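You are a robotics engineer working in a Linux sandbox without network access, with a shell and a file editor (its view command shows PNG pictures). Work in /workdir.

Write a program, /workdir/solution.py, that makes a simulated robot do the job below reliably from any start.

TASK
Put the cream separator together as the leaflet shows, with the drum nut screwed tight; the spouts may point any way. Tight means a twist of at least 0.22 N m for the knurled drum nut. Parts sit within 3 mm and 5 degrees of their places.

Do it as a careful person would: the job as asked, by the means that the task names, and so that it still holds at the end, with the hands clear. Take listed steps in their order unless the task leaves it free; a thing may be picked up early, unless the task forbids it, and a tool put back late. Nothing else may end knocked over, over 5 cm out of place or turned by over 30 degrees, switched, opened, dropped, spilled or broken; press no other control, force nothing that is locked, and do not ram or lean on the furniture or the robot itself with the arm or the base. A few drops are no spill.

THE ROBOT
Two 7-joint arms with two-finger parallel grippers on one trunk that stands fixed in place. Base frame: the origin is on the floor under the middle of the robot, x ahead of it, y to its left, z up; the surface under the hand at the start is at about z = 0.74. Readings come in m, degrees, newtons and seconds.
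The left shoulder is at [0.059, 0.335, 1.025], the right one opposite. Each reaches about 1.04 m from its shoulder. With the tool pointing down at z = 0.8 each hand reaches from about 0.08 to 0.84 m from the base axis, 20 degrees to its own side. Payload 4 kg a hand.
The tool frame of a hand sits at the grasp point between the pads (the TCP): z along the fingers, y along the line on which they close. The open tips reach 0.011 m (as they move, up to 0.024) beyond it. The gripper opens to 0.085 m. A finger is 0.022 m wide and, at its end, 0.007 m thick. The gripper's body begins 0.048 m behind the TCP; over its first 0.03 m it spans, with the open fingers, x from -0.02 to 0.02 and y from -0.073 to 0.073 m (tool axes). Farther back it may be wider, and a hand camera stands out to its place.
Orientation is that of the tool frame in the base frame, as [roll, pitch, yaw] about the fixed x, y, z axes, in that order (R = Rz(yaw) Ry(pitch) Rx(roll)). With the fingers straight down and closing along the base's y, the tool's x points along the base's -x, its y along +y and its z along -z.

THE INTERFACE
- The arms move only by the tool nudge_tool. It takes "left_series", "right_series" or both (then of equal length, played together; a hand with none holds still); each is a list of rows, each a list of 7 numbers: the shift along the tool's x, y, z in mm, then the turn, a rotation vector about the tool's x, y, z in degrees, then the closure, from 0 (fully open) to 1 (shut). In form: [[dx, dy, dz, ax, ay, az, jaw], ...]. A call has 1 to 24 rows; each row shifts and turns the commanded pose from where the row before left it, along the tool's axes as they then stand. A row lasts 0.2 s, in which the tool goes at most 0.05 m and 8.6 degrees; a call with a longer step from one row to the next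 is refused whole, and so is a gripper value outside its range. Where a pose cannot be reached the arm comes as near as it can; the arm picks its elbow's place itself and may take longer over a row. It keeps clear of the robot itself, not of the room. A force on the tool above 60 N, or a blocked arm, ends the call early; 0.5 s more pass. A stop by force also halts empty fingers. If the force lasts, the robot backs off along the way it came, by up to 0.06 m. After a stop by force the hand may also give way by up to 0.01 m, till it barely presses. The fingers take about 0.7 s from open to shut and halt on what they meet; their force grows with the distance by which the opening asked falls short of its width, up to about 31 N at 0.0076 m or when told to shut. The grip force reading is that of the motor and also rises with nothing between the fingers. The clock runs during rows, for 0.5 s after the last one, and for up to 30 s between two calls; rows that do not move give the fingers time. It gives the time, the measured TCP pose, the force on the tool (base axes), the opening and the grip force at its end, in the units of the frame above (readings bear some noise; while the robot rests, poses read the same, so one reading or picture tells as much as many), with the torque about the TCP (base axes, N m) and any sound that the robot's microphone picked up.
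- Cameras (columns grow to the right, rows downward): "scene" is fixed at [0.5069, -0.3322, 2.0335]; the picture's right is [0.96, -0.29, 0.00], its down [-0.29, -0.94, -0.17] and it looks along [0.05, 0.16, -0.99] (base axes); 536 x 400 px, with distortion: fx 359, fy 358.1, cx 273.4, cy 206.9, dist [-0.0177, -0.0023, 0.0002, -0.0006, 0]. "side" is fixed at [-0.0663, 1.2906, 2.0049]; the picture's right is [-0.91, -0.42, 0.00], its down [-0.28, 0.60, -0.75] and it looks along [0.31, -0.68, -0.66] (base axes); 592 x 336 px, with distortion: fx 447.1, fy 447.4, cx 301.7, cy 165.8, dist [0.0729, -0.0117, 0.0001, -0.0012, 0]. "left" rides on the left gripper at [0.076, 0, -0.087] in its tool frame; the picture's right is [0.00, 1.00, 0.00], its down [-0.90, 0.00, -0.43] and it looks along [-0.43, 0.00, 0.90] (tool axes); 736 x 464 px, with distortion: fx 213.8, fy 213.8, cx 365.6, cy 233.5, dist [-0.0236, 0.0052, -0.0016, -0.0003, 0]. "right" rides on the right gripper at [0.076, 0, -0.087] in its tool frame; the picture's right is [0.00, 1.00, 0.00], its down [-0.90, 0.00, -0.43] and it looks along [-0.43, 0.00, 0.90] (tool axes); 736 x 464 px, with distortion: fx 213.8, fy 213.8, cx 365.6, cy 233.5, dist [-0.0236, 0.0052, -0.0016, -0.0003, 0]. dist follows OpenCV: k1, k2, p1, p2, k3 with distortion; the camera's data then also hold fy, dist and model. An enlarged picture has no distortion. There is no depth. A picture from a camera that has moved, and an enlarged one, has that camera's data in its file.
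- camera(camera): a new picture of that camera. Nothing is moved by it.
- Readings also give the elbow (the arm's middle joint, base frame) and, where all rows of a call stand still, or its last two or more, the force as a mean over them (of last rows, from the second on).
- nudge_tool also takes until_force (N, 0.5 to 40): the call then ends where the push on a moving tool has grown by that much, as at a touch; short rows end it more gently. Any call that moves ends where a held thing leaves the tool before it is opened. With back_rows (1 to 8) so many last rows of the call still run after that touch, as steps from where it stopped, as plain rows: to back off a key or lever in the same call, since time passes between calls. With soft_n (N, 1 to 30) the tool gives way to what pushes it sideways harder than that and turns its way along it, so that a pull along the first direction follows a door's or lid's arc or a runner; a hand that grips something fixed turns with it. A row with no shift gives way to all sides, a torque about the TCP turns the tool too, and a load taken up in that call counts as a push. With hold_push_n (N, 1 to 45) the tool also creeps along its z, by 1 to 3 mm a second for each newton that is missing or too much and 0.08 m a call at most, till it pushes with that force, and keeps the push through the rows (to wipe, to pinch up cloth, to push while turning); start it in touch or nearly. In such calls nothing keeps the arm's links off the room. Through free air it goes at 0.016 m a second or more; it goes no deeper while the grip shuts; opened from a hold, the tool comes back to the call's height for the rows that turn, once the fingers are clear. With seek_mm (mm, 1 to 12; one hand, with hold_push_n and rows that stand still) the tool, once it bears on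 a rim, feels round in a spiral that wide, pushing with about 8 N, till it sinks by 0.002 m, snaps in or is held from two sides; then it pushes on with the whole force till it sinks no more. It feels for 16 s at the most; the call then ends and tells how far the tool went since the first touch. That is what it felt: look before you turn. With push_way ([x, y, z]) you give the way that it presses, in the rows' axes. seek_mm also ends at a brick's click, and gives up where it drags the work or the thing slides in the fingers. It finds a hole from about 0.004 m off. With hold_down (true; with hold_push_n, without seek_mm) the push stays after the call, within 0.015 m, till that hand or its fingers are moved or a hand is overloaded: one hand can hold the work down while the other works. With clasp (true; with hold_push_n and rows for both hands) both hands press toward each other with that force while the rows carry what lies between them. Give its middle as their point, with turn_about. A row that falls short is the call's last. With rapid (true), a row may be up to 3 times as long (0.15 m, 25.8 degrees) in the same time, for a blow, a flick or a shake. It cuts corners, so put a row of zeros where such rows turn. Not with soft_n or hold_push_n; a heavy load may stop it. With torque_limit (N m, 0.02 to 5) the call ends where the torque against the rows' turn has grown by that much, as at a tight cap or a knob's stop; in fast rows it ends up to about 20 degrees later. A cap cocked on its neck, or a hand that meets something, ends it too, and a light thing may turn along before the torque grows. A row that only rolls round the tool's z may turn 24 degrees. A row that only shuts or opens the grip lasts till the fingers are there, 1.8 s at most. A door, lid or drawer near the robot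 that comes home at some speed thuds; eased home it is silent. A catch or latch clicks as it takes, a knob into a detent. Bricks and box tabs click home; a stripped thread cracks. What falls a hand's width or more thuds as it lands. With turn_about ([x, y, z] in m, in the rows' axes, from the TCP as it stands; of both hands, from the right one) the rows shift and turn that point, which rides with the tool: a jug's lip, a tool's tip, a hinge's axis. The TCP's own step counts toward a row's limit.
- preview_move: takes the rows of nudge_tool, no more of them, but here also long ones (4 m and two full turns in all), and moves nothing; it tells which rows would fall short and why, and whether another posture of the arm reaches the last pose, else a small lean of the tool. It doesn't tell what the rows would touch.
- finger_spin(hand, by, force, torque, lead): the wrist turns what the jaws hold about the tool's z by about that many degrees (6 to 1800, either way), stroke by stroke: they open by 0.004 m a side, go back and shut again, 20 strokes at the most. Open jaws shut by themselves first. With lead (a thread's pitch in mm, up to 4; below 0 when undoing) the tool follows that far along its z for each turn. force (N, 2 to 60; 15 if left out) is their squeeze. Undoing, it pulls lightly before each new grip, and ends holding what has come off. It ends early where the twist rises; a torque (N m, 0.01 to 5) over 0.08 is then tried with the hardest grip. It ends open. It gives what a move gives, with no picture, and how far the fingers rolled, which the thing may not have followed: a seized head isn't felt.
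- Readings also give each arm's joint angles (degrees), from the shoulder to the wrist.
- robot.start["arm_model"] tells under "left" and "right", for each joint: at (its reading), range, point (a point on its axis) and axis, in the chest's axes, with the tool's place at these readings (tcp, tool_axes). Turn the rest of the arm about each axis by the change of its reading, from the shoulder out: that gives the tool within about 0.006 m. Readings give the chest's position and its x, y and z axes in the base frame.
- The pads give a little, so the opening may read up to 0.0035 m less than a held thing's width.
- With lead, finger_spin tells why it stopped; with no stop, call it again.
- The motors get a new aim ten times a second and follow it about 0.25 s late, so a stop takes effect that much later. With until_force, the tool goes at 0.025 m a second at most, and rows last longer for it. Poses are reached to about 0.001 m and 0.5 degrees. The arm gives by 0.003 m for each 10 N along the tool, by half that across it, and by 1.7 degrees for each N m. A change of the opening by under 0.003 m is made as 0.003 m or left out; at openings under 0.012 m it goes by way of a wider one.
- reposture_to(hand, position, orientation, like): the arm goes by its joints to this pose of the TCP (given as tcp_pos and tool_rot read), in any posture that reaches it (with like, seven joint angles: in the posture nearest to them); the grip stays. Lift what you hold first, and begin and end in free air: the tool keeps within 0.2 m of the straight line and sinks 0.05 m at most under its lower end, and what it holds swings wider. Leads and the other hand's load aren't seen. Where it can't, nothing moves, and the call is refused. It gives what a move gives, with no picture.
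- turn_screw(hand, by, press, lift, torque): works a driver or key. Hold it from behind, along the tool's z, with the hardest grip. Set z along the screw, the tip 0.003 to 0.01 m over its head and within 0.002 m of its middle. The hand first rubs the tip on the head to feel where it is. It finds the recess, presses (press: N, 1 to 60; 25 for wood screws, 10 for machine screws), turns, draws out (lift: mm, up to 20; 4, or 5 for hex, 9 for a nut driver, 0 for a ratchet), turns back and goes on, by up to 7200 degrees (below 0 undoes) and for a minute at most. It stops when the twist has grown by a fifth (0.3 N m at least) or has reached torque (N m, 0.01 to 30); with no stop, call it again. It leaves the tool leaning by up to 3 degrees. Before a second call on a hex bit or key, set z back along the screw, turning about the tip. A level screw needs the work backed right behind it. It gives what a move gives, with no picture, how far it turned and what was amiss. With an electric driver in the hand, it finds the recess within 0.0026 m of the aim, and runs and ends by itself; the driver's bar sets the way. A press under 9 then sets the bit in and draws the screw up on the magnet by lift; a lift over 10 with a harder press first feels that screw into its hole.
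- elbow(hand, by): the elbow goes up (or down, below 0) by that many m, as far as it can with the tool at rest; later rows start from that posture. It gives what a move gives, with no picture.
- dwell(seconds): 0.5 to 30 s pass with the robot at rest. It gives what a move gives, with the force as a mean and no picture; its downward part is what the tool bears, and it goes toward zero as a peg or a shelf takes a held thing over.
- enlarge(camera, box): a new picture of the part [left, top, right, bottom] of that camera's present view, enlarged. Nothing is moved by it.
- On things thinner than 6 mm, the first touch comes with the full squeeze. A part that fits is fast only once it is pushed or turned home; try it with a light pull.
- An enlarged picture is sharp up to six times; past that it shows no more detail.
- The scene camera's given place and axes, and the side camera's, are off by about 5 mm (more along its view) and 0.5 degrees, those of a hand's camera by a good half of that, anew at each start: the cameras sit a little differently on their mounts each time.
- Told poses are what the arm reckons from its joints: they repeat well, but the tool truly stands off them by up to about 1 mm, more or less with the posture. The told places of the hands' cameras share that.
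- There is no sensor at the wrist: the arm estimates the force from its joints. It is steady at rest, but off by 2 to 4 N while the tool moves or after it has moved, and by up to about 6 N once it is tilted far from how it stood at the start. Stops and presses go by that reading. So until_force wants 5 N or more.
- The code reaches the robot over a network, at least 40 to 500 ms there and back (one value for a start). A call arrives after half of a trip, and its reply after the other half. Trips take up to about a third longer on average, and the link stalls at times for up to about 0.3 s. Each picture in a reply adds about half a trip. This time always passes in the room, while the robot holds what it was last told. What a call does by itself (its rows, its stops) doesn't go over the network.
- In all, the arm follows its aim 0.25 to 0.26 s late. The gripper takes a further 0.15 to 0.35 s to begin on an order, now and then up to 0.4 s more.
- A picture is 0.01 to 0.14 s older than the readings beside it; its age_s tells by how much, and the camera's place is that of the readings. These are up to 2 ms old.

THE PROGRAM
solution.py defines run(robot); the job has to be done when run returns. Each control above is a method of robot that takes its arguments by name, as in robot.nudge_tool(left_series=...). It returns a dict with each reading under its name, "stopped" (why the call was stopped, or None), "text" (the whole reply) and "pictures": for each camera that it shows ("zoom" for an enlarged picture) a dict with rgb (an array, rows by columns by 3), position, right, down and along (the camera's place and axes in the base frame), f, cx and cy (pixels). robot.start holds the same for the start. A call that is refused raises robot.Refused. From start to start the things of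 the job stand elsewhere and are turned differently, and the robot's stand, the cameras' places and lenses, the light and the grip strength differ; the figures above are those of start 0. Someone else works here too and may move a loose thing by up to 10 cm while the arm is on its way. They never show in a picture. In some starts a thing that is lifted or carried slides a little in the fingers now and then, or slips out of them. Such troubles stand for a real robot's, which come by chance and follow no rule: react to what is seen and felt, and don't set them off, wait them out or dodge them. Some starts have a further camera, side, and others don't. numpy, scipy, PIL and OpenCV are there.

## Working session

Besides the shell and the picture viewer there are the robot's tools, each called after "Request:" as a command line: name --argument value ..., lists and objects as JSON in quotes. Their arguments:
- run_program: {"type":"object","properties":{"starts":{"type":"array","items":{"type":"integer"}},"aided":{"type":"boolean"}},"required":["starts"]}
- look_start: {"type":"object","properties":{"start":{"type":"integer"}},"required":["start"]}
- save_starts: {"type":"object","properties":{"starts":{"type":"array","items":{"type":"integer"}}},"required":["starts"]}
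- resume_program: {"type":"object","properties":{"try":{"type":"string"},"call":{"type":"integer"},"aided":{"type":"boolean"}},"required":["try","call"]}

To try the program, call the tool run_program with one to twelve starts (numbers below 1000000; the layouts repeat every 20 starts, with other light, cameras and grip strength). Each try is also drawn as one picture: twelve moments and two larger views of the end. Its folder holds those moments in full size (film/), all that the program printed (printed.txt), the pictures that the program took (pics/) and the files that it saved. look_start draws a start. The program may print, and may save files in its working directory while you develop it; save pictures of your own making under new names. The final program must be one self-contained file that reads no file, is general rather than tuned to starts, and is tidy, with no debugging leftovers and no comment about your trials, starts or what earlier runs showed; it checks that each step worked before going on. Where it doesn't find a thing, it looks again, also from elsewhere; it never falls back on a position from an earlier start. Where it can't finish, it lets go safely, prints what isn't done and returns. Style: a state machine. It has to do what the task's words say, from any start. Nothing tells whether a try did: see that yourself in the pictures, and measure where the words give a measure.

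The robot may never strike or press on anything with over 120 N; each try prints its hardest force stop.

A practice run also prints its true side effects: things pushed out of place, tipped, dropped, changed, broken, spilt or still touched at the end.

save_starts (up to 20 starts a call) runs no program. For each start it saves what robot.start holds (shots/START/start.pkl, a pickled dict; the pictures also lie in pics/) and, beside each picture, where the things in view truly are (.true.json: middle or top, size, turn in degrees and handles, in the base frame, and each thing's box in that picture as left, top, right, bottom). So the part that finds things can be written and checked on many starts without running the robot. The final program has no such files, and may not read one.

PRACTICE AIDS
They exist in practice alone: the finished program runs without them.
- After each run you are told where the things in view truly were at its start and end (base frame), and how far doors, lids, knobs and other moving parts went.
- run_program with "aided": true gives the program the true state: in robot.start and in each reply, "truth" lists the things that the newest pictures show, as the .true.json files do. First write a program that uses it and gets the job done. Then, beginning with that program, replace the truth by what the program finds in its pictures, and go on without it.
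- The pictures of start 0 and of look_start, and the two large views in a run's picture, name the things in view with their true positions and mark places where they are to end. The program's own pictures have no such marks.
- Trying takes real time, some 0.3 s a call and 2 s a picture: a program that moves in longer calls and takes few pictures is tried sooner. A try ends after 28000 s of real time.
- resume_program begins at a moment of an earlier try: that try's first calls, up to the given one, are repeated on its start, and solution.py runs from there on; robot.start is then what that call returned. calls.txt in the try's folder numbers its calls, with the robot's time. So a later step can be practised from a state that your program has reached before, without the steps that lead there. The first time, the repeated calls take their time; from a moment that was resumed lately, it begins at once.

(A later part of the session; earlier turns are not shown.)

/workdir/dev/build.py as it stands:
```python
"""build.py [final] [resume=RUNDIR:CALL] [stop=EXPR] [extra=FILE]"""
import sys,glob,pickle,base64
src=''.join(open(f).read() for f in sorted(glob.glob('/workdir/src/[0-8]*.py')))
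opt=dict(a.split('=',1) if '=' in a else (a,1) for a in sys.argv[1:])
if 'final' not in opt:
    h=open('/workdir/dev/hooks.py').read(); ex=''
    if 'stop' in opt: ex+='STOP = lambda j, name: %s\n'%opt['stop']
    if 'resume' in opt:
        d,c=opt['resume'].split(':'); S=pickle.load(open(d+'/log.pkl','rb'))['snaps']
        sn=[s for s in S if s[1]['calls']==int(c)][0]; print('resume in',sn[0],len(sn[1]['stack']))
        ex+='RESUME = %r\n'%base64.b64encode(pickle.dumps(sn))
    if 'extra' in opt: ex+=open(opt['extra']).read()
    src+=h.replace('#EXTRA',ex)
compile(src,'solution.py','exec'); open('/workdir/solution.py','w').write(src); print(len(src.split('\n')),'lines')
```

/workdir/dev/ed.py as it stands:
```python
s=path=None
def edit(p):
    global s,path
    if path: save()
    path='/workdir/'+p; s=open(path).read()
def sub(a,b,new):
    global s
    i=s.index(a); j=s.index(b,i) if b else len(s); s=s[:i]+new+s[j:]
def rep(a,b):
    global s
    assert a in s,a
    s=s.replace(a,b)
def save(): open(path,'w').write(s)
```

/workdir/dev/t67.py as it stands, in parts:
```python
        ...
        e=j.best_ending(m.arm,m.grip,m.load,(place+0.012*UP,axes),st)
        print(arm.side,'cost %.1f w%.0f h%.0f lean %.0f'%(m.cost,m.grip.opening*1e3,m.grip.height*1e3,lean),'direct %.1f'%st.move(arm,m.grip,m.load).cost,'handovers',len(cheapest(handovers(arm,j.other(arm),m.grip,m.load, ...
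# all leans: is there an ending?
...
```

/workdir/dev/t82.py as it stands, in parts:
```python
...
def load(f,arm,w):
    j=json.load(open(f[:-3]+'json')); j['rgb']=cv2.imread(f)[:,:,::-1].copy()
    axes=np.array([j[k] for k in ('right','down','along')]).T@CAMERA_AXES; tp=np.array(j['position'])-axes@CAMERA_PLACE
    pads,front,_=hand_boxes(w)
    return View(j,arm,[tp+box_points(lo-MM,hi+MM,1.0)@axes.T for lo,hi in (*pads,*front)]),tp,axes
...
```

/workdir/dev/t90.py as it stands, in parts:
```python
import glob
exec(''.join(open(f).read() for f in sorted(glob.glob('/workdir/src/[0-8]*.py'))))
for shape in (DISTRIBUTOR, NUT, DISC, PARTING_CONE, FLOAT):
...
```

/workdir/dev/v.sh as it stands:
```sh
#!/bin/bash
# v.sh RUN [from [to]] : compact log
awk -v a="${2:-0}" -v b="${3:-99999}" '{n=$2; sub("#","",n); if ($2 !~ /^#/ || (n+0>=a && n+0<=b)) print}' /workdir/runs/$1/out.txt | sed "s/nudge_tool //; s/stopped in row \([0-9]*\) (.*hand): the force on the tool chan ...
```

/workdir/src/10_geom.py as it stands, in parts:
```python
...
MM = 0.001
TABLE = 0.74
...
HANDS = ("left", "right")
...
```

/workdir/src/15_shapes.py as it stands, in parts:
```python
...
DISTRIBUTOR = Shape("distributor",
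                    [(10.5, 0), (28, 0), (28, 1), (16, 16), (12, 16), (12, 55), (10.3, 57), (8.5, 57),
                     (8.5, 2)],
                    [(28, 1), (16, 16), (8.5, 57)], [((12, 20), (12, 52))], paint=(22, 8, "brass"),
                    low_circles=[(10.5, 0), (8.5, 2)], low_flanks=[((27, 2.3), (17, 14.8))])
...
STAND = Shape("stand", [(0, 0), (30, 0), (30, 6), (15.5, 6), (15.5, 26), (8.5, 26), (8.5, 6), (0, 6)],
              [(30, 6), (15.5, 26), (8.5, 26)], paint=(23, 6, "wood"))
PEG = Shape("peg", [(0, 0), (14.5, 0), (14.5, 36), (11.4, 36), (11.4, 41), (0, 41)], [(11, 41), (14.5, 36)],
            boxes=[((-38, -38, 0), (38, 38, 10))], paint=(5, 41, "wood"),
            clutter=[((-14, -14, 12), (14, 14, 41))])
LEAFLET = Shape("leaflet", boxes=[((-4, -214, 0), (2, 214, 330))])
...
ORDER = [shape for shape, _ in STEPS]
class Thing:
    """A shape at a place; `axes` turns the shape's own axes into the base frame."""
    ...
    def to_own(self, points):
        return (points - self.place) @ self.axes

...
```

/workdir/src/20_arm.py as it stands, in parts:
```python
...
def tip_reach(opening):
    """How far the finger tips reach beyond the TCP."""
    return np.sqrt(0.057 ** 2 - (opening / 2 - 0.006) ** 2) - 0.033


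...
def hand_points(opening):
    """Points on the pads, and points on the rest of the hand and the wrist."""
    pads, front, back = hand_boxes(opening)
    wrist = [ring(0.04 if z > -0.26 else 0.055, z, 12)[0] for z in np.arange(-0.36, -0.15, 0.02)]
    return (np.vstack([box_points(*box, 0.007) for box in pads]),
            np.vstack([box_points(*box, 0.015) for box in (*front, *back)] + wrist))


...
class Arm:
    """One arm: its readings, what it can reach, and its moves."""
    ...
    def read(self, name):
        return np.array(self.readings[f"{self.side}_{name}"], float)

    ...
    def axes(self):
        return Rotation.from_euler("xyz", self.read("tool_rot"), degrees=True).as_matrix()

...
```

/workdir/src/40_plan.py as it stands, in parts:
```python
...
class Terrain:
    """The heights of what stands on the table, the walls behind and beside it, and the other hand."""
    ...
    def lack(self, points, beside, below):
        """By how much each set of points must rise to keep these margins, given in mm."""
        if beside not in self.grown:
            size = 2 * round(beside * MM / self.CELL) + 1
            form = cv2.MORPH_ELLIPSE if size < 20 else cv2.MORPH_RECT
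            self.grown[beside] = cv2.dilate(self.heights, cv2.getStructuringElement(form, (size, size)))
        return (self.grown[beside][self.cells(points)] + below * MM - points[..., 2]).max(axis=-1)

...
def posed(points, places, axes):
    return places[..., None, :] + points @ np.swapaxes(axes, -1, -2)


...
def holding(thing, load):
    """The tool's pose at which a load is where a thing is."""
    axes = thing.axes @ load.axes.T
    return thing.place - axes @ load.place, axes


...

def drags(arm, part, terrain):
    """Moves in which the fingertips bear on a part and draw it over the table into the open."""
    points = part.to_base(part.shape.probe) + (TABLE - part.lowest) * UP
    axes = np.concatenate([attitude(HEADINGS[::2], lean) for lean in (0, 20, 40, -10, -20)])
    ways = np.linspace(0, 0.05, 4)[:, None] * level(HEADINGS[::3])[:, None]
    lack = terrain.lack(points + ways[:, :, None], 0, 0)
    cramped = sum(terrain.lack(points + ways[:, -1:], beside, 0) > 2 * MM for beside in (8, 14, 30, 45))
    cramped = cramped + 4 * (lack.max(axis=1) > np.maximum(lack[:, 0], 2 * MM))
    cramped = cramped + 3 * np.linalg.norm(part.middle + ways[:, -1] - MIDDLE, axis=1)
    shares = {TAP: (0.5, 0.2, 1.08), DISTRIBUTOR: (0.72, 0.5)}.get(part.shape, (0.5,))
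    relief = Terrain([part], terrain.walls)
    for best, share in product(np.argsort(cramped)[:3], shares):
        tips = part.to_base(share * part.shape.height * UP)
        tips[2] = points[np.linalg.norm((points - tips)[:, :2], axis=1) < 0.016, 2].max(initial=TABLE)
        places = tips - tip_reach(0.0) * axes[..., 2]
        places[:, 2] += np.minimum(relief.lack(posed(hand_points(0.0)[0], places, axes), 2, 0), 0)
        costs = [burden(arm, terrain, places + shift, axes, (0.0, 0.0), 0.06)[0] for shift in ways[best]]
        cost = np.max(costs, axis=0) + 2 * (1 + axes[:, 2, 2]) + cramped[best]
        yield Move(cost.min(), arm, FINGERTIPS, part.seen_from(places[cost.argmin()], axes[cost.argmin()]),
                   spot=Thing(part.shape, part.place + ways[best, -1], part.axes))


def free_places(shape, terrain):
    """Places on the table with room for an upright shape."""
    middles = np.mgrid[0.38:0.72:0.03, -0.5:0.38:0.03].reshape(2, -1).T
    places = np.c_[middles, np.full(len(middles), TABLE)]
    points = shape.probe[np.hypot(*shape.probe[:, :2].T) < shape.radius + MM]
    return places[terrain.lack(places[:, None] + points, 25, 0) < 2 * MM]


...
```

```bash
cd /workdir && cat > dev/mk237.py <<'E'
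import pickle,base64,numpy as np
S=pickle.load(open('/workdir/runs/079_start237/log.pkl','rb'))['snaps']
name,d=S[-1]; print(name,d['calls'])
i=d['part_index']; p=d['loose'].pop(i); print(p[0])
d['part_index']=None; d['move']=None; d['calls']=57
d['lost']=(np.array([p[1][0]+0.02,p[1][1]-0.02,0.74]),False,1)
open('/workdir/dev/x_237.py','w').write('RESUME = %r\n'%base64.b64encode(pickle.dumps(('SEARCH',d))))
E
python3 dev/mk237.py; python3 dev/build.py "stop=len(j.stack)==4" extra=dev/x_237.py; cat dev/x_drop.py
```

```text
TAKE 47
distributor
2542 lines
_fr = Job.follow_route; _DONE = set()
def _fr2(self, arm, place, axes, step=0.045):
    rnd = _J.setdefault("rnd", np.random.default_rng(int(abs(self.stack[0].place[0]) * 1e7) % 100000 if self.stack else 0)) if self.stack else None
    k = len(self.stack)
    if rnd is not None and "drops" not in _J: _J["drops"] = DROPS(rnd); note("DROPS", _J["drops"])
    if _J.get("state") == "CARRY" and arm.load and k in _J["drops"] and k not in _DONE:
        _DONE.add(k)
        poses, last = [], (arm.place, arm.axes)
        for w in route(arm, self.terrain(), last, (place, axes), arm.load):
            poses += line(last, w, step); last = w
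        rows = arm.rows(poses); n = max(int(rnd.uniform(0.1, 0.9) * len(rows)), 1)
        jaw = float(np.clip(1 - (arm.width + 0.012) / FULL_OPENING, 0, 1))
        rows = rows[:n] + [r[:6] + [jaw] for r in rows[n:n + 3]]
        cut = max(len(rows) - 24, 0)
        if cut: arm.play(rows[:cut])
        arm.play(rows[cut:]); arm.play([arm.row()])
        note("DROP", arm.load.shape.name, "%d/%d" % (n, len(poses)), arm.held.place * 1000)
        raise Trouble("dropped " + arm.load.shape.name)
    return _fr(self, arm, place, axes, step)
Job.follow_route = _fr2
```

Request:
resume_program --try "078_start237" --call 57

```text
start 237: the program ran to its end; ended at 342 s after 85 calls; force stops 0; side effects: none; picture: runs/080_start237/film.png
truly, at the start (base frame, m): separator motor base middle [0.48, -0.2, 0.796], turned -90.0 degrees; drum base middle [0.317, -0.048, 0.787], turned -108.0 degrees; brass distributor middle [0.282, -0.148, 0.768], turned -93.0 degrees; cone disc middle [0.282, 0.244, 0.771], turned -89.0 degrees; cone disc middle [0.283, 0.156, 0.771], turned -89.0 degrees; cone disc middle [0.284, 0.068, 0.771], turned -89.0 degrees; cone disc middle [0.37, 0.245, 0.771], turned -89.0 degrees; cone disc middle [0.371, 0.157, 0.771], turned -89.0 degrees; cone disc middle [0.372, 0.069, 0.771], turned -89.0 degrees; cone disc middle [0.458, 0.246, 0.771], turned -89.0 degrees; cone disc middle [0.459, 0.158, 0.771], turned -89.0 degrees; blue parting cone middle [0.46, 0.07, 0.776], turned -89.0 degrees; drum hood middle [0.292, -0.234, 0.774], turned 5.0 degrees; white skim spout middle [0.341, -0.484, 0.756], turned 170.0 degrees; yellow cream spout middle [0.539, -0.427, 0.756], turned 179.0 degrees; float chamber middle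 [0.542, -0.607, 0.774], turned 90.0 degrees
truly, at the end (base frame, m): separator motor base middle [0.48, -0.2, 0.796], turned -90.0 degrees; drum base middle [0.48, -0.2, 0.876], turned -91.0 degrees; brass distributor middle [0.481, -0.2, 0.869], turned -149.0 degrees; cone disc middle [0.282, 0.244, 0.771], turned -89.0 degrees; cone disc middle [0.283, 0.156, 0.771], turned -89.0 degrees; cone disc middle [0.284, 0.068, 0.771], turned -89.0 degrees; cone disc middle [0.37, 0.245, 0.771], turned -89.0 degrees; cone disc middle [0.371, 0.157, 0.771], turned -89.0 degrees; cone disc middle [0.48, -0.2, 0.852], turned -91.0 degrees; cone disc middle [0.458, 0.246, 0.771], turned -89.0 degrees; cone disc middle [0.459, 0.158, 0.771], turned -89.0 degrees; blue parting cone middle [0.46, 0.07, 0.776], turned -89.0 degrees; drum hood middle [0.292, -0.234, 0.774], turned 5.0 degrees; white skim spout middle [0.341, -0.484, 0.756], turned 170.0 degrees; yellow cream spout middle [0.539, -0.427, 0.756], turned 179.0 degrees; float chamber middle [0.542, -0.607, 0.774], turned 90.0 degrees
stack 4
```

```bash
cd /workdir; bash dev/v.sh 080_start237 | grep -v "see " | cut -c1-170 | head -120
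```

```text
 141.4 #57 == SEARCH 2 
 144.4 #58 . r n=10 p=[224.2 -167.6 991.3] f=[2.2 -0.5 -1.5] w=25.9 j=[18 -7 -23 123 -3 63 -39] 
 151.4 #60 . r n=11 p=[308.1 -110.6 889.8] f=[-0.8 1.1 -0.1] w=25.9 j=[27 17 -18 120 8 43 -120] 
 151.4 #61 missing [] cpu 6.6
 151.4 #61 distributor [314 -163 767] t106
 151.4 #61 == CHOOSE 2 
 151.4 #61 == DRAG 2 
 160.0 #62 . r n=14 p=[337.8 -181.6 835.5] f=[0. 0.9 1.2] w=0.0 j=[-1 34 -41 118 27 49 -26] 
 163.3 #63 . r n=11 U6 p=[337.3 -181.2 799.4] f=[-1.6 0.9 -0.3] w=0.0 j=[3 38 -36 119 31 44 -30] 
 164.4 #64 . r n=2 p=[337.7 -181.4 834.1] f=[-0.8 0.4 -2.5] w=0.0 j=[0 34 -40 118 27 49 -26] 
 164.4 #64 == SEARCH 2 
 167.8 #65 . r n=11 p=[308.4 -253.6 1010.1] f=[-1.1 1.5 -1.4] w=0.0 j=[-57 -7 -65 116 -7 67 64] 
 176.3 #67 . r n=19 p=[420.8 -520.5 1109.7] f=[-0.7 1.1 -1.8] w=0.0 j=[-61 18 -47 79 13 88 -15] 
 181.2 #68 . r n=21 p=[306.7 -111.3 1009.1] f=[0. -0.8 0.5] w=0.0 j=[-11 13 -63 106 13 68 -126] 
 188.2 #70 . r n=11 p=[258. -183.2 889.9] f=[1. 1.8 1.9] w=0.0 j=[-25 24 -78 133 33 46 -75] 
 188.2 #71 missing [] cpu 9.8
 188.2 #71 distributor [314 -163 767] t106
 188.2 #71 == CHOOSE 2 
 188.2 #71 == DRAG 2 
 197.3 #72 . r n=21 p=[340. -184.9 833.2] f=[0.1 -0.3 -0.2] w=0.0 j=[0 54 -74 122 64 80 1] 
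 199.8 #73 . elbow r n=0 {'by': 0.2} p=[339.9 -184.7 833.6] f=[1.1 -0.1 -1.] w=0.0 j=[26 30 -26 123 42 49 27] 
 203.2 #74 . r n=11 U6 p=[340.7 -184.1 796.1] f=[-0.3 -1.4 0.6] w=0.0 j=[28 36 -23 124 47 44 21] TOUCH9
 206.1 #75 . r n=11 U22 p=[339.9 -133.7 794.2] f=[0.7 -1.8 0.4] w=0.0 j=[33 39 -24 117 44 49 20] 
 207.2 #76 . r n=2 p=[340.3 -134.6 828.9] f=[0.6 -0.5 -2.1] w=0.0 j=[31 34 -27 116 40 53 24] 
 207.2 #76 == SEARCH 2 
 210.2 #77 . r n=11 p=[307.8 -254.8 1009.5] f=[0.5 -0.3 -0.9] w=0.0 j=[-6 -4 -21 117 -1 66 56] 
 217.6 #79 . r n=13 p=[251. -159.5 890.4] f=[1.1 0.7 -0.2] w=0.0 j=[14 10 -30 132 7 40 -49] 
 217.6 #80 missing [] cpu 5.8
 217.6 #80 distributor [307 -142 767] t106
 217.6 #80 == CHOOSE 2 
 217.6 #80 == TAKE 2 distributor at [307.45 -141.53 766.91] tilt 106 left cost 7.29 lean -2 take -44 w23 h28 RESCUE
 226.6 #81 . r n=17 p=[419.8 -521.5 1110.2] f=[-0.4 0.5 -1.1] w=0.0 j=[-25 13 4 80 -1 88 -1] 
 232.7 #82 . l n=24 p=[321.4 -134.4 832.3] f=[0.9 0.1 0.5] w=34.8 j=[52 46 -14 80 10 59 -24] 
 233.6 #83 . l n=1 p=[325.7 -160.4 831.7] f=[0. 1.6 -0.8] w=34.8 j=[53 47 -14 77 10 58 -24] 
 237.0 #85 . l n=6 U8 p=[328.7 -160.3 788.9] f=[1.7 0.7 1.4] w=34.8 j=[53 51 -13 79 11 52 -24] 
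 239.4 #87 . l n=5 U8 p=[328.3 -160.6 775.3] f=[2.3 0.6 -0.3] w=34.8 j=[54 51 -12 82 12 48 -26] 
 241.1 #89 . l n=1 p=[328.4 -160.5 775.2] f=[2.6 0.6 0.4] w=24.1 j=[54 51 -12 82 12 48 -26] 
 241.1 #89 == LIFT 2 
 242.6 #90 . l n=4 p=[328.7 -160.4 787.3] f=[2.7 0.3 -1.1] w=24.1 j=[54 50 -12 82 12 49 -25] 
 242.6 #90 == SET_DOWN 2 
 243.9 #91 . l n=3 p=[328.2 -160.4 808.2] f=[1.1 1.1 -2.5] w=24.1 j=[54 48 -13 81 11 52 -25] 
 243.9 #92 == HAND_OVER 2 left cost 1.4 spot [612.66 -124.8 881.42] tool z [-0.02 -0.43 -0.9]
 251.6 #93 . l n=24 p=[537.4 -156. 914.] f=[2.8 0.2 -1.] w=24.1 j=[25 52 -31 59 10 60 37] 
 253.1 #94 . l n=4 p=[609.4 -148.9 902.9] f=[1.3 0.3 -1.8] w=24.1 j=[20 60 -36 47 12 63 59] 
 258.5 #95 . r n=19 p=[593.5 -280.8 907.1] f=[-1. 0.6 0.] w=42.9 j=[-38 65 -20 83 -56 80 45] 
 261.9 #97 . r n=6 U8 p=[598.2 -222.6 897.2] f=[0.4 -2.1 0.1] w=42.9 j=[-35 66 -22 87 -60 74 48] 
 264.2 #99 . r n=3 U8 p=[603.8 -193.6 893.] f=[-0.2 -1.6 0.2] w=42.9 j=[-32 66 -24 88 -62 71 49] 
 265.5 #101 . r n=1 U8 p=[603.9 -194.1 893.1] f=[-0.3 -1.6 0.2] w=42.9 j=[-32 66 -24 88 -62 71 49] 
 267.5 #102 . r n=1 p=[603.9 -193.9 892.8] f=[0.5 -2.2 0.] w=23.7 j=[-32 66 -24 88 -63 71 49] 
 268.8 #103 . l n=1 p=[609.1 -148.6 902.9] f=[1.8 -0.3 -1.4] w=35.2 j=[20 60 -36 48 12 63 59] 
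 271.3 #104 . l n=9 p=[609.4 -110.6 984.4] f=[0.6 0.1 -0.9] w=35.2 j=[17 54 -38 45 10 72 60] 
 271.3 #104 == SET_DOWN 2 
 272.6 #105 . r n=3 p=[602.9 -194. 912.8] f=[0.9 -0.6 -2.8] w=23.7 j=[-33 64 -24 89 -63 71 48] 
 272.6 #106 == LAY 2 right cost 1.2 spot [680. -200. 740.] tool z [0. -0. -1.]
 279.3 #107 . l n=24 p=[429.9 494.6 1104.9] f=[1.3 -0.3 -0.5] w=35.2 j=[-29 13 -5 80 0 87 0] 
 280.2 #108 . l n=1 p=[422.9 521.7 1111.] f=[1.1 0.1 0.1] w=35.2 j=[-30 13 -3 79 1 88 -3] 
 285.1 #109 . r n=21 p=[682.2 -199.1 843.5] f=[-1.4 0.8 -1.9] w=23.7 j=[14 54 5 57 -4 68 6] 
 288.8 #111 . r n=10 U8 p=[682.4 -199.7 808.] f=[1.9 -0.9 3.1] w=23.7 j=[14 57 4 59 -4 64 6] 
 290.3 #112 . r n=1 p=[682. -199.9 805.5] f=[0.6 -0.2 -0.5] w=43.3 j=[14 57 4 59 -4 64 6] 
 291.4 #113 . r n=2 p=[681.9 -199.8 841.4] f=[-0.4 -0.3 -3.3] w=43.3 j=[14 55 4 57 -4 68 6] 
 291.4 #113 == CHOOSE 2 
 291.4 #113 == TAKE 2 distributor at [680. -200. 740.] tilt 0 right cost 1.20 lean 0 take 15 w23 h38 put 15
 292.7 #114 . r n=2 p=[681.1 -199.6 832.] f=[-0.3 0.1 0.7] w=43.3 j=[14 55 4 58 -4 67 6] 
 295.9 #116 . r n=5 U8 p=[681.1 -200.9 786.2] f=[-0.5 1.1 0.9] w=43.3 j=[14 58 4 60 -4 62 6] 
 297.6 #118 . r n=1 p=[681.3 -200.9 786.6] f=[0. 1. 1.] w=23.3 j=[14 58 4 60 -4 62 6] 
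 297.6 #118 == LIFT 2 
 299.1 #119 . r n=4 p=[681.2 -200.5 798.3] f=[0.5 0.6 -3.4] w=23.3 j=[14 57 4 60 -4 63 6] 
 299.1 #119 == CARRY 2 
 303.7 #120 . r n=19 p=[479.6 -200.5 985.7] f=[0.9 0.2 -2.4] w=23.3 j=[20 21 4 92 -2 67 0] 
 303.7 #120 == FIT 2 
 305.6 #122 . r n=3 U8 p=[481. -200.2 973.8] f=[-0.1 -0.8 -0.3] w=23.3 j=[20 22 4 93 -2 65 0] 
 311.8 #124 . r n=14 U8 p=[480.8 -199.9 887.7] f=[-0.4 -1. 2.1] w=22.9 j=[20 28 4 102 -2 50 0] TOUCH14
 313.1 #125 . r n=1 p=[480.8 -199.8 887.7] f=[-0.2 -0.7 1.9] w=33.7 j=[20 28 4 102 -2 50 0] 
 313.1 #125 == CHECK 2 
 314.2 #126 . r n=2 p=[480.5 -199.9 922.8] f=[-0.8 1.5 -2.] w=33.7 j=[20 25 4 99 -2 56 0] 
 314.2 #127 == CHOOSE 3 
 314.2 #127 == TAKE 3 cone disc at [372.45 69.95 763.] tilt 0 right cost 1.64 lean 0 take 35 w57 h0 put 35
 318.5 #128 . r n=11 p=[375.7 69.9 818.2] f=[0.4 0.9 0.2] w=73.6 j=[49 42 -4 91 3 48 -20] 
 322.5 #130 . r n=5 U8 p=[372.3 70. 777.2] f=[-0.2 0. 0.2] w=73.6 j=[50 45 -3 93 4 42 -20] 
 323.8 #132 . r n=1 p=[372.7 69. 776.1] f=[0.2 1.1 0.3] w=73.6 j=[50 45 -4 93 4 42 -20] 
 325.8 #133 . r n=1 p=[372.7 69. 776.5] f=[0.1 1.2 0.2] w=57.7 j=[50 45 -4 93 4 42 -20] 
 325.8 #133 == LIFT 3 
 327.3 #134 . r n=4 p=[372.8 69.7 788.4] f=[0.4 0.5 -1.9] w=57.7 j=[50 44 -4 93 4 43 -20] 
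 327.3 #134 == CARRY 3 
 332.7 #135 . r n=23 p=[481.5 -201.1 960.8] f=[-0.6 2. -1.4] w=57.7 j=[14 23 -4 95 1 63 17] 
 332.7 #135 == FIT 3 
 336.5 #137 . r n=5 U8 p=[480.9 -199.7 901.6] f=[-1. 1.2 0.4] w=57.7 j=[16 27 -2 100 1 54 17] 
 338.9 #139 . r n=4 U8 p=[480.5 -200.1 877.9] f=[-0.1 -0.7 -0.2] w=57.7 j=[14 29 -2 102 0 49 18] 
 340.2 #140 . r n=1 p=[480.5 -200.1 878.1] f=[-0.1 -0.7 -0.2] w=67.7 j=[14 29 -2 102 0 49 18] 
 340.2 #140 == CHECK 3 
 341.3 #141 . r n=2 p=[480.5 -200.2 913.7] f=[0.7 0.1 -2.6] w=67.7 j=[14 26 -3 100 0 54 18] 
 341.3 #142 == CHOOSE 4 
```

View /workdir/runs/080_start237/film.png

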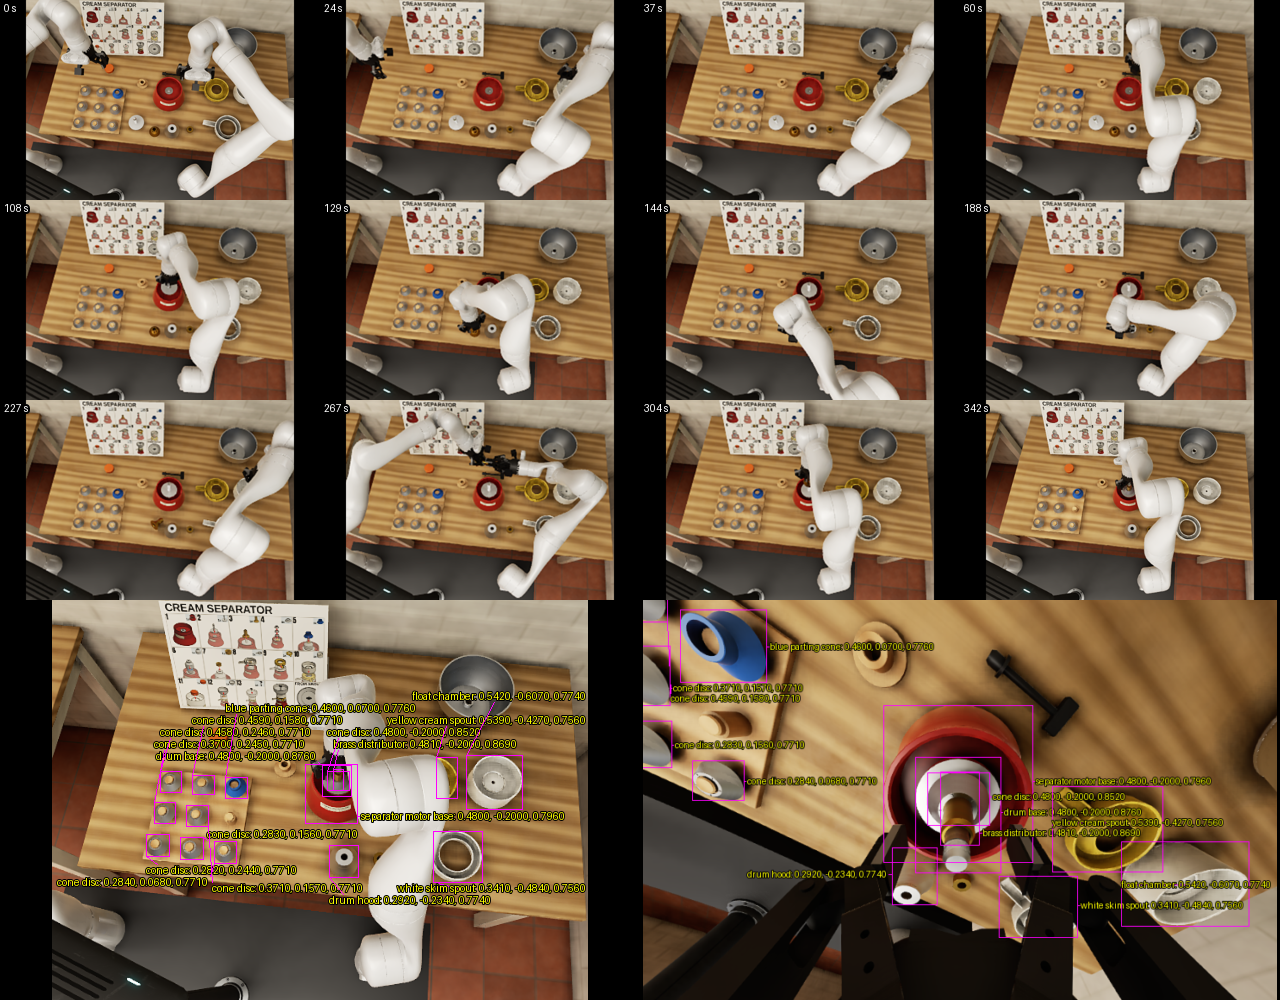

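```bash
cd /workdir && cat > dev/t91.py <<'E'
import glob,pickle
src=''.join(open(f).read() for f in sorted(glob.glob('/workdir/src/[0-8]*.py')))
exec(src)
SH={s.name:s for s in [*ORDER,STAND,PEG,LEAFLET]}; un=lambda p:Thing(SH[p[0]],p[1],p[2])
d=[s for s in pickle.load(open('/workdir/runs/080_start237/log.pkl','rb'))['snaps'] if s[0]=='DRAG'][0][1]
class R: start=dict(d['start'],pictures={h:{} for h in HANDS})
arms=[Arm(R,{},h) for h in HANDS]
things=[un(p) for k in ('stack','loose','fixed') for p in d[k]]
part=[t for t in things if t.shape is DISTRIBUTOR][0]; terrain=Terrain([t for t in things if t is not part],d['walls'])
old="relief.lack(posed(hand_points(0.0)[0], places, axes), 2, 0)"
body=src[src.index('def drags'):src.index('def free_places')]
pads=hand_points(0.0)[0]; T=tip_reach(0.0)
sets=dict(all=pads,tip=pads[(pads[:,2]>T-7.5*MM)&(abs(pads[:,1])<7.5*MM)],ends=pads[pads[:,2]>T-MM])
rel=Terrain([part],d['walls'])
for name,P in sets.items():
  for dil in (2,0):
    exec(body.replace(old,f"relief.lack(posed(P, places, axes), {dil}, 0)"))
    print(name,dil)
    for m in cheapest(m for a in arms for m in drags(a,part,terrain))[:4]:
        p,a=holding(part,m.load); tip=p+T*a[:,2]
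        print('   %s cost %.2f tip own z %.0f height %.0f'%(m.arm.side,m.cost,part.to_own(tip)[2]*1e3,(tip[2]-TABLE)*1e3),'lean %.0f'%np.degrees(np.arccos(-a[2,2])),' '.join('%s %.0f'%(n,rel.lack(posed(Q,p,a),0,0)*1e3) for n,Q in sets.items()),'way',np.round((m.spot.place-part.place)*1e3))
E
python3 dev/t91.py
```

```text
all 2
   left cost 1.51 tip own z 20 height 48 lean nan all -3 tip -3 ends -3 way [ 0. 50.  0.]
   left cost 1.54 tip own z 36 height 31 lean nan all -1 tip -1 ends -1 way [ 0. 50.  0.]
   right cost 1.55 tip own z 22 height 43 lean 10 all -3 tip -5 ends -5 way [ 0. 50.  0.]
   left cost 1.55 tip own z 20 height 48 lean nan all -3 tip -3 ends -3 way [-13.  48.   0.]
all 0
   left cost 1.51 tip own z 21 height 44 lean nan all 0 tip 0 ends 0 way [ 0. 50.  0.]
   left cost 1.54 tip own z 37 height 31 lean nan all 0 tip 0 ends 0 way [ 0. 50.  0.]
   right cost 1.55 tip own z 23 height 40 lean 10 all 0 tip -2 ends -2 way [ 0. 50.  0.]
   left cost 1.55 tip own z 21 height 44 lean nan all 0 tip 0 ends 0 way [-13.  48.   0.]
tip 2
   left cost 1.51 tip own z 20 height 48 lean nan all -3 tip -3 ends -3 way [ 0. 50.  0.]
   left cost 1.54 tip own z 36 height 31 lean nan all -1 tip -1 ends -1 way [ 0. 50.  0.]
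   right cost 1.55 tip own z 22 height 41 lean 10 all -1 tip -3 ends -3 way [ 0. 50.  0.]
   left cost 1.55 tip own z 20 height 48 lean nan all -3 tip -3 ends -3 way [-13.  48.   0.]
tip 0
   left cost 1.51 tip own z 21 height 44 lean nan all 0 tip 0 ends 0 way [ 0. 50.  0.]
   left cost 1.54 tip own z 37 height 31 lean nan all 0 tip 0 ends 0 way [ 0. 50.  0.]
   right cost 1.55 tip own z 23 height 38 lean 10 all 2 tip 0 ends 0 way [ 0. 50.  0.]
   left cost 1.55 tip own z 21 height 44 lean nan all 0 tip 0 ends 0 way [-13.  48.   0.]
ends 2
   left cost 1.51 tip own z 20 height 48 lean nan all -3 tip -3 ends -3 way [ 0. 50.  0.]
   left cost 1.54 tip own z 36 height 31 lean nan all -1 tip -1 ends -1 way [ 0. 50.  0.]
   right cost 1.55 tip own z 22 height 41 lean 10 all -1 tip -3 ends -3 way [ 0. 50.  0.]
   left cost 1.55 tip own z 20 height 48 lean nan all -3 tip -3 ends -3 way [-13.  48.   0.]
ends 0
   left cost 1.51 tip own z 21 height 44 lean nan all 0 tip 0 ends 0 way [ 0. 50.  0.]
   left cost 1.54 tip own z 37 height 31 lean nan all 0 tip 0 ends 0 way [ 0. 50.  0.]
   right cost 1.55 tip own z 23 height 38 lean 10 all 2 tip 0 ends 0 way [ 0. 50.  0.]
   left cost 1.55 tip own z 21 height 44 lean nan all 0 tip 0 ends 0 way [-13.  48.   0.]/workdir/dev/t91.py:21: RuntimeWarning: invalid value encountered in arccos
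  print('   %s cost %.2f tip own z %.0f height %.0f'%(m.arm.side,m.cost,part.to_own(tip)[2]*1e3,(tip[2]-TABLE)*1e3),'lean %.0f'%np.degrees(np.arccos(-a[2,2])),' '.join('%s %.0f'%(n,rel.lack(posed(Q,p,a),0,0)*1e3) for n,Q in sets.items()),'way',np.round((m.spot.place-part.place)*1e3))
```

```bash
cd /workdir && python3 - <<'E'
exec(open('dev/ed.py').read())
edit('src/40_plan.py')
rep('''        places[:, 2] += np.minimum(relief.lack(posed(hand_points(0.0)[0], places, axes), 2, 0), 0)
''','''        # Fingertips that miss the top of the part have to go lower, and bear on it less surely.
        air = np.maximum(-relief.lack(posed(hand_points(0.0)[0], places, axes), 0, 0), 0)
        places[:, 2] -= air
''')
rep('''+ 2 * (1 + axes[:, 2, 2]) + cramped[best]
''','''+ 2 * (1 + axes[:, 2, 2]) + cramped[best] + 100 * air
''')
save()
E
sed -i 's/^for name,P in sets.items():/for name,P in list(sets.items())[:1]:/; s/for dil in (2,0)/for dil in (0,)/; s/np.arccos(-a\[2,2\])/np.arccos(min(1,-a[2,2]))/' dev/t91.py; python3 dev/t91.py; diff backup/src_n/40_plan.py src/40_plan.py; cat dev/x_dropA.py dev/x_dropB.py | cut -c1-200 | grep -n DROPS; python3 dev/build.py "stop=len(j.stack)==3" extra=dev/x_237.py
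```

```text
all 0
   left cost 1.60 tip own z 20 height 48 lean 0 all 0 tip 0 ends 0 way [ 0. 50.  0.]
   left cost 1.64 tip own z 20 height 48 lean 0 all 0 tip 0 ends 0 way [-13.  48.   0.]
   right cost 1.64 tip own z 20 height 48 lean 10 all 0 tip -2 ends -2 way [ 0. 50.  0.]
   left cost 1.68 tip own z 36 height 32 lean 0 all 0 tip 0 ends 0 way [ 0. 50.  0.]
283c283,285
<     for best, share in product(np.argsort(cramped)[:3], (0.5, 0.2, 1.08) if part.shape is TAP else (0.5,)):
---
>     shares = {TAP: (0.5, 0.2, 1.08), DISTRIBUTOR: (0.72, 0.5)}.get(part.shape, (0.5,))
>     relief = Terrain([part], terrain.walls)
>     for best, share in product(np.argsort(cramped)[:3], shares):
286a289,291
>         # Fingertips that miss the top of the part have to go lower, and bear on it less surely.
>         air = np.maximum(-relief.lack(posed(hand_points(0.0)[0], places, axes), 0, 0), 0)
>         places[:, 2] -= air
288c293
<         cost = np.max(costs, axis=0) + 2 * (1 + axes[:, 2, 2]) + cramped[best]
---
>         cost = np.max(costs, axis=0) + 2 * (1 + axes[:, 2, 2]) + cramped[best] + 100 * air
1:DROPS = lambda r: [int(k) for k in r.choice([1, 2, 2, 4, 7, 10, 11, 11, 12, 13], 6, replace=False)]
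6:    if rnd is not None and "drops" not in _J: _J["drops"] = DROPS(rnd); note("DROPS", _J["drops"])
22:DROPS = lambda r: [int(k) for k in r.choice([14, 15, 16, 17, 18, 19], 3, replace=False)]
27:    if rnd is not None and "drops" not in _J: _J["drops"] = DROPS(rnd); note("DROPS", _J["drops"])
2544 lines
```

Request:
resume_program --try "078_start237" --call 57

```text
start 237: the program ran to its end; ended at 316 s after 69 calls; force stops 0; side effects: none; picture: runs/081_start237/film.png
truly, at the start (base frame, m): separator motor base middle [0.48, -0.2, 0.796], turned -90.0 degrees; drum base middle [0.317, -0.048, 0.787], turned -108.0 degrees; brass distributor middle [0.282, -0.148, 0.768], turned -93.0 degrees; cone disc middle [0.282, 0.244, 0.771], turned -89.0 degrees; cone disc middle [0.283, 0.156, 0.771], turned -89.0 degrees; cone disc middle [0.284, 0.068, 0.771], turned -89.0 degrees; cone disc middle [0.37, 0.245, 0.771], turned -89.0 degrees; cone disc middle [0.371, 0.157, 0.771], turned -89.0 degrees; cone disc middle [0.372, 0.069, 0.771], turned -89.0 degrees; cone disc middle [0.458, 0.246, 0.771], turned -89.0 degrees; cone disc middle [0.459, 0.158, 0.771], turned -89.0 degrees; blue parting cone middle [0.46, 0.07, 0.776], turned -89.0 degrees; drum hood middle [0.292, -0.234, 0.774], turned 5.0 degrees; white skim spout middle [0.341, -0.484, 0.756], turned 170.0 degrees; yellow cream spout middle [0.539, -0.427, 0.756], turned 179.0 degrees; float chamber middle [0.542, -0.607, 0.774], turned 90.0 degrees
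truly, at the end (base frame, m): separator motor base middle [0.48, -0.2, 0.796], turned -90.0 degrees; drum base middle [0.48, -0.2, 0.876], turned -92.0 degrees; brass distributor middle [0.479, -0.2, 0.869], turned 172.0 degrees; cone disc middle [0.282, 0.244, 0.771], turned -89.0 degrees; cone disc middle [0.283, 0.156, 0.771], turned -89.0 degrees; cone disc middle [0.284, 0.068, 0.771], turned -89.0 degrees; cone disc middle [0.37, 0.245, 0.771], turned -89.0 degrees; cone disc middle [0.371, 0.157, 0.771], turned -89.0 degrees; cone disc middle [0.372, 0.069, 0.771], turned -89.0 degrees; cone disc middle [0.458, 0.246, 0.771], turned -89.0 degrees; cone disc middle [0.459, 0.158, 0.771], turned -89.0 degrees; blue parting cone middle [0.46, 0.07, 0.776], turned -89.0 degrees; drum hood middle [0.292, -0.234, 0.774], turned 5.0 degrees; white skim spout middle [0.341, -0.484, 0.756], turned 170.0 degrees; yellow cream spout middle [0.539, -0.427, 0.756], turned 179.0 degrees; float chamber middle [0.542, -0.607, 0.774], turned 90.0 degrees
stack 3
```

```bash
cd /workdir && bash dev/v.sh 081_start237 57 85 | grep -v "see " | cut -c1-130 | head -40; python3 - <<'E'
exec(open('dev/ed.py').read())
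edit('src/40_plan.py')
rep('''        # Fingertips that miss the top of the part have to go lower, and bear on it less surely.
        air = np.maximum(-relief.lack(posed(hand_points(0.0)[0], places, axes), 0, 0), 0)
        places[:, 2] -= air
''','''        places[:, 2] += np.minimum(relief.lack(posed(hand_points(0.0)[0], places, axes), 0, 0), 0)
''')
rep(''' + cramped[best] + 100 * air
''',''' + cramped[best]
''')
rep('DISTRIBUTOR: (0.72, 0.5)','DISTRIBUTOR: (0.72, 0.15)')
save()
E
python3 dev/t91.py; python3 dev/build.py "stop=len(j.stack)==3" extra=dev/x_237.py
```

```text
 141.4 #57 == SEARCH 2 
 144.4 #58 . r n=10 p=[224.2 -167.6 991.3] f=[2.2 -0.5 -1.5] w=25.9 j=[18 -7 -23 123 -3 63 -39] 
 151.0 #60 . r n=11 p=[308.2 -111.2 889.8] f=[0.2 -0.1 0.8] w=25.9 j=[27 17 -18 120 8 44 -120] 
 151.0 #61 missing [] cpu 6.4
 151.0 #61 distributor [314 -164 767] t107
 151.0 #61 == CHOOSE 2 
 151.0 #61 == DRAG 2 
 161.6 #62 . r n=24 p=[328.6 -163.9 852.] f=[-0.3 -0.4 -0.5] w=0.0 j=[6 29 -42 121 32 48 -24] 
 163.7 #63 . r n=7 p=[334.6 -178.9 841.] f=[0.4 0. -1.1] w=0.0 j=[0 34 -49 121 40 52 5] 
 167.0 #64 . r n=11 U6 p=[335. -178.7 804.1] f=[0.7 1.1 0.2] w=0.0 j=[4 39 -45 122 46 48 -1] 
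 168.1 #65 . r n=2 p=[335. -178.6 839.4] f=[0.9 0.7 -1.5] w=0.0 j=[1 34 -49 121 41 52 4] 
 168.1 #65 == SEARCH 2 
 170.9 #66 . r n=9 p=[307.3 -254.2 1009.2] f=[-0.5 -0.1 -0.9] w=0.0 j=[-56 -7 -64 116 -7 67 65] 
 179.2 #68 . r n=19 p=[421.3 -519.5 1110.1] f=[-0.6 1. -0.4] w=0.0 j=[-60 18 -46 79 13 89 -15] 
 183.3 #69 . r n=16 p=[256.2 -181.3 890.5] f=[-0.7 -0.6 0.] w=0.0 j=[-16 15 -62 133 20 42 -60] 
 183.3 #70 missing [] cpu 5.7
 183.3 #70 distributor [313 -163 767] t106
 183.3 #70 == CHOOSE 2 
 183.3 #70 == DRAG 2 
 192.0 #71 . r n=21 p=[340.4 -183.7 834.] f=[-1. -0.2 0.7] w=0.0 j=[3 46 -64 122 60 70 7] 
 194.6 #72 . elbow r n=0 {'by': 0.2} p=[340.3 -183.5 834.2] f=[0.1 0.8 0.3] w=0.0 j=[34 28 -15 123 36 45 33] 
 197.9 #73 . r n=11 U6 p=[338.3 -183.3 796.2] f=[1.1 -0.7 1.4] w=0.0 j=[37 34 -12 125 41 39 27] TOUCH9
 201.0 #74 . r n=12 U22 p=[338.6 -133.4 794.] f=[1.1 -1.4 0.5] w=0.0 j=[40 37 -14 118 37 44 26] 
 202.1 #75 . r n=2 p=[338.5 -133.5 829.9] f=[0.7 -0.4 -2.9] w=0.0 j=[38 32 -17 116 34 50 31] 
 202.1 #75 == SEARCH 2 
 205.3 #76 . r n=11 p=[307.6 -254.7 1009.9] f=[0.1 1. -1.8] w=0.0 j=[7 -4 -8 117 -1 66 54] 
 212.4 #78 . r n=14 p=[250.5 -158.9 889.6] f=[1.3 -0.8 0.4] w=0.0 j=[25 9 -19 132 5 40 -48] 
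 212.4 #79 missing [] cpu 5.6
 212.4 #79 distributor [306 -141 767] t106
 212.4 #79 == CHOOSE 2 
 212.4 #79 == TAKE 2 distributor at [306.05 -140.76 766.91] tilt 106 left cost 7.39 lean -2 take -44 w23 h28 RESCUE
 222.0 #80 . r n=17 p=[421.4 -519.1 1110.2] f=[-0.5 -0.8 -0.8] w=0.0 j=[-17 13 15 80 -3 88 2] 
 228.2 #81 . l n=24 p=[320.1 -133.2 833.8] f=[0.1 1.4 -0.3] w=34.8 j=[54 46 -14 79 13 61 -27] 
 229.1 #82 . l n=1 p=[324.8 -160.3 834.4] f=[0.9 1.9 -0.4] w=34.8 j=[55 48 -14 76 14 61 -28] 
 232.3 #84 . l n=5 U8 p=[327.1 -160. 789.3] f=[0.3 1.1 -1.1] w=34.8 j=[56 51 -13 78 15 55 -29] 
all 0
   left cost 1.51 tip own z 0 height 54 lean 0 all 0 tip 0 ends 0 way [ 0. 50.  0.]
   left cost 1.54 tip own z 37 height 31 lean 0 all 0 tip 0 ends 0 way [ 0. 50.  0.]
   right cost 1.55 tip own z 0 height 54 lean 10 all 0 tip 0 ends 0 way [ 0. 50.  0.]
   left cost 1.55 tip own z 0 height 54 lean 0 all 0 tip 0 ends 0 way [-13.  48.   0.]
2542 lines
```

Request:
resume_program --try "078_start237" --call 57

```text
start 237: the program ran to its end; ended at 309 s after 67 calls; force stops 0; side effects: none; picture: runs/082_start237/film.png
truly, at the start (base frame, m): separator motor base middle [0.48, -0.2, 0.796], turned -90.0 degrees; drum base middle [0.317, -0.048, 0.787], turned -108.0 degrees; brass distributor middle [0.282, -0.148, 0.768], turned -93.0 degrees; cone disc middle [0.282, 0.244, 0.771], turned -89.0 degrees; cone disc middle [0.283, 0.156, 0.771], turned -89.0 degrees; cone disc middle [0.284, 0.068, 0.771], turned -89.0 degrees; cone disc middle [0.37, 0.245, 0.771], turned -89.0 degrees; cone disc middle [0.371, 0.157, 0.771], turned -89.0 degrees; cone disc middle [0.372, 0.069, 0.771], turned -89.0 degrees; cone disc middle [0.458,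 0.246, 0.771], turned -89.0 degrees; cone disc middle [0.459, 0.158, 0.771], turned -89.0 degrees; blue parting cone middle [0.46, 0.07, 0.776], turned -89.0 degrees; drum hood middle [0.292, -0.234, 0.774], turned 5.0 degrees; white skim spout middle [0.341, -0.484, 0.756], turned 170.0 degrees; yellow cream spout middle [0.539, -0.427, 0.756], turned 179.0 degrees; float chamber middle [0.542, -0.607, 0.774], turned 90.0 degrees
truly, at the end (base frame, m): separator motor base middle [0.48, -0.2, 0.796], turned -90.0 degrees; drum base middle [0.48, -0.2, 0.876], turned -91.0 degrees; brass distributor middle [0.48, -0.199, 0.869], turned -177.0 degrees; cone disc middle [0.282, 0.244, 0.771], turned -89.0 degrees; cone disc middle [0.283, 0.156, 0.771], turned -89.0 degrees; cone disc middle [0.284, 0.068, 0.771], turned -89.0 degrees; cone disc middle [0.37, 0.245, 0.771], turned -89.0 degrees; cone disc middle [0.371, 0.157, 0.771], turned -89.0 degrees; cone disc middle [0.372, 0.069, 0.771], turned -89.0 degrees; cone disc middle [0.458, 0.246, 0.771], turned -89.0 degrees; cone disc middle [0.459, 0.158, 0.771], turned -89.0 degrees; blue parting cone middle [0.46, 0.07, 0.776], turned -89.0 degrees; drum hood middle [0.292, -0.234, 0.774], turned 5.0 degrees; white skim spout middle [0.341, -0.484, 0.756], turned 170.0 degrees; yellow cream spout middle [0.539, -0.427, 0.756], turned 179.0 degrees; float chamber middle [0.542, -0.607, 0.774], turned 90.0 degrees
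stack 3
```

```bash
cd /workdir; bash dev/v.sh 082_start237 57 82 | grep -v "see " | cut -c1-130 | head -32
```

```text
 141.4 #57 == SEARCH 2 
 144.4 #58 . r n=10 p=[223.7 -167.8 991.2] f=[2. -0.5 -1.8] w=25.9 j=[18 -7 -23 123 -3 63 -40] 
 152.7 #60 . r n=14 p=[307.8 -253.9 889.6] f=[-1. 0.9 0.4] w=25.9 j=[6 9 -11 132 3 40 50] 
 152.7 #61 missing [] cpu 7.1
 152.7 #61 distributor [314 -163 767] t106
 152.7 #61 == CHOOSE 2 
 152.7 #61 == DRAG 2 
 159.8 #62 . r n=9 p=[324.9 -165.8 846.2] f=[-0.4 -1.1 1.] w=0.0 j=[29 26 -6 118 5 47 2] 
 163.2 #63 . r n=11 U6 p=[323.9 -165.3 816.] f=[-1. 0.4 -0.4] w=0.0 j=[29 29 -6 121 6 40 2] TOUCH11
 166.2 #64 . r n=11 U22 p=[324. -116. 814.3] f=[1.1 -0.5 -1.2] w=0.0 j=[34 32 -6 115 5 44 -4] 
 167.4 #65 . r n=2 p=[324.4 -115.8 849.6] f=[0.2 0.6 -1.8] w=0.0 j=[34 28 -7 113 4 50 -3] 
 167.4 #65 == SEARCH 2 
 170.8 #66 . r n=12 p=[307.6 -253.1 1009.9] f=[-0.9 1.5 -1.1] w=0.0 j=[11 -4 -6 117 0 67 53] 
 178.6 #68 . r n=12 p=[278.7 -173.6 889.7] f=[-0.9 -0.9 -0.4] w=0.0 j=[24 10 -13 130 3 40 -39] 
 185.1 #70 . r n=11 p=[308. -111.5 1010.] f=[0.1 -0.2 -3.1] w=0.0 j=[34 6 -8 108 1 66 -113] 
 192.9 #72 . r n=11 p=[278. -174. 890.] f=[1.7 2.4 0.3] w=0.0 j=[24 9 -12 131 3 40 -39] 
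 198.3 #74 . r n=6 p=[224.9 -140. 991.5] f=[-0.3 0.2 -0.8] w=0.0 j=[30 -4 -18 121 -1 63 -47] 
 206.3 #76 . r n=14 p=[328.9 -246.1 890.] f=[0.1 2. -0.7] w=0.0 j=[11 11 -7 129 2 41 51] 
 206.3 #77 missing [] cpu 22.7
 206.3 #77 distributor [334 -155 767] t106
 206.3 #77 == CHOOSE 2 
 206.3 #77 == TAKE 2 distributor at [334.08 -154.59 766.75] tilt 106 left cost 7.29 lean -2 take -45 w23 h28 RESCUE
 216.8 #78 . r n=17 p=[421.1 -519.9 1109.6] f=[-1.6 0.9 -2.1] w=0.0 j=[-12 13 20 80 -4 87 2] 
 223.1 #79 . l n=24 p=[346.5 -146.6 832.3] f=[1.1 0.1 -0.5] w=34.8 j=[52 49 -13 74 12 63 -23] 
 224.0 #80 . l n=1 p=[352.4 -173.9 832.2] f=[0.8 1. 1.] w=34.8 j=[54 50 -13 70 12 63 -23] 
 227.4 #82 . l n=6 U8 p=[355.3 -174. 789.7] f=[1.3 1.9 0.3] w=34.8 j=[54 54 -12 72 12 58 -24] 
```

```bash
cd /workdir && python3 dev/build.py final && cp solution.py backup/final_o.py && rm -rf backup/src_o && cp -r src backup/src_o && diff backup/final_n.py solution.py; awk 'length>111' solution.py | wc -l; grep -nE "open\(|pickle|truth|import " solution.py
```

```text
2436 lines
1375c1375,1377
<     for best, share in product(np.argsort(cramped)[:3], (0.5, 0.2, 1.08) if part.shape is TAP else (0.5,)):
---
>     shares = {TAP: (0.5, 0.2, 1.08), DISTRIBUTOR: (0.72, 0.15)}.get(part.shape, (0.5,))
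>     relief = Terrain([part], terrain.walls)
>     for best, share in product(np.argsort(cramped)[:3], shares):
1378a1381
>         places[:, 2] += np.minimum(relief.lack(posed(hand_points(0.0)[0], places, axes), 0, 0), 0)
0
8:from contextlib import suppress
9:from copy import copy
10:from enum import Enum, auto
11:from functools import lru_cache
12:from itertools import islice, product
14:import cv2
15:import numpy as np
16:from scipy.spatial import KDTree
17:from scipy.spatial.transform import Rotation
```

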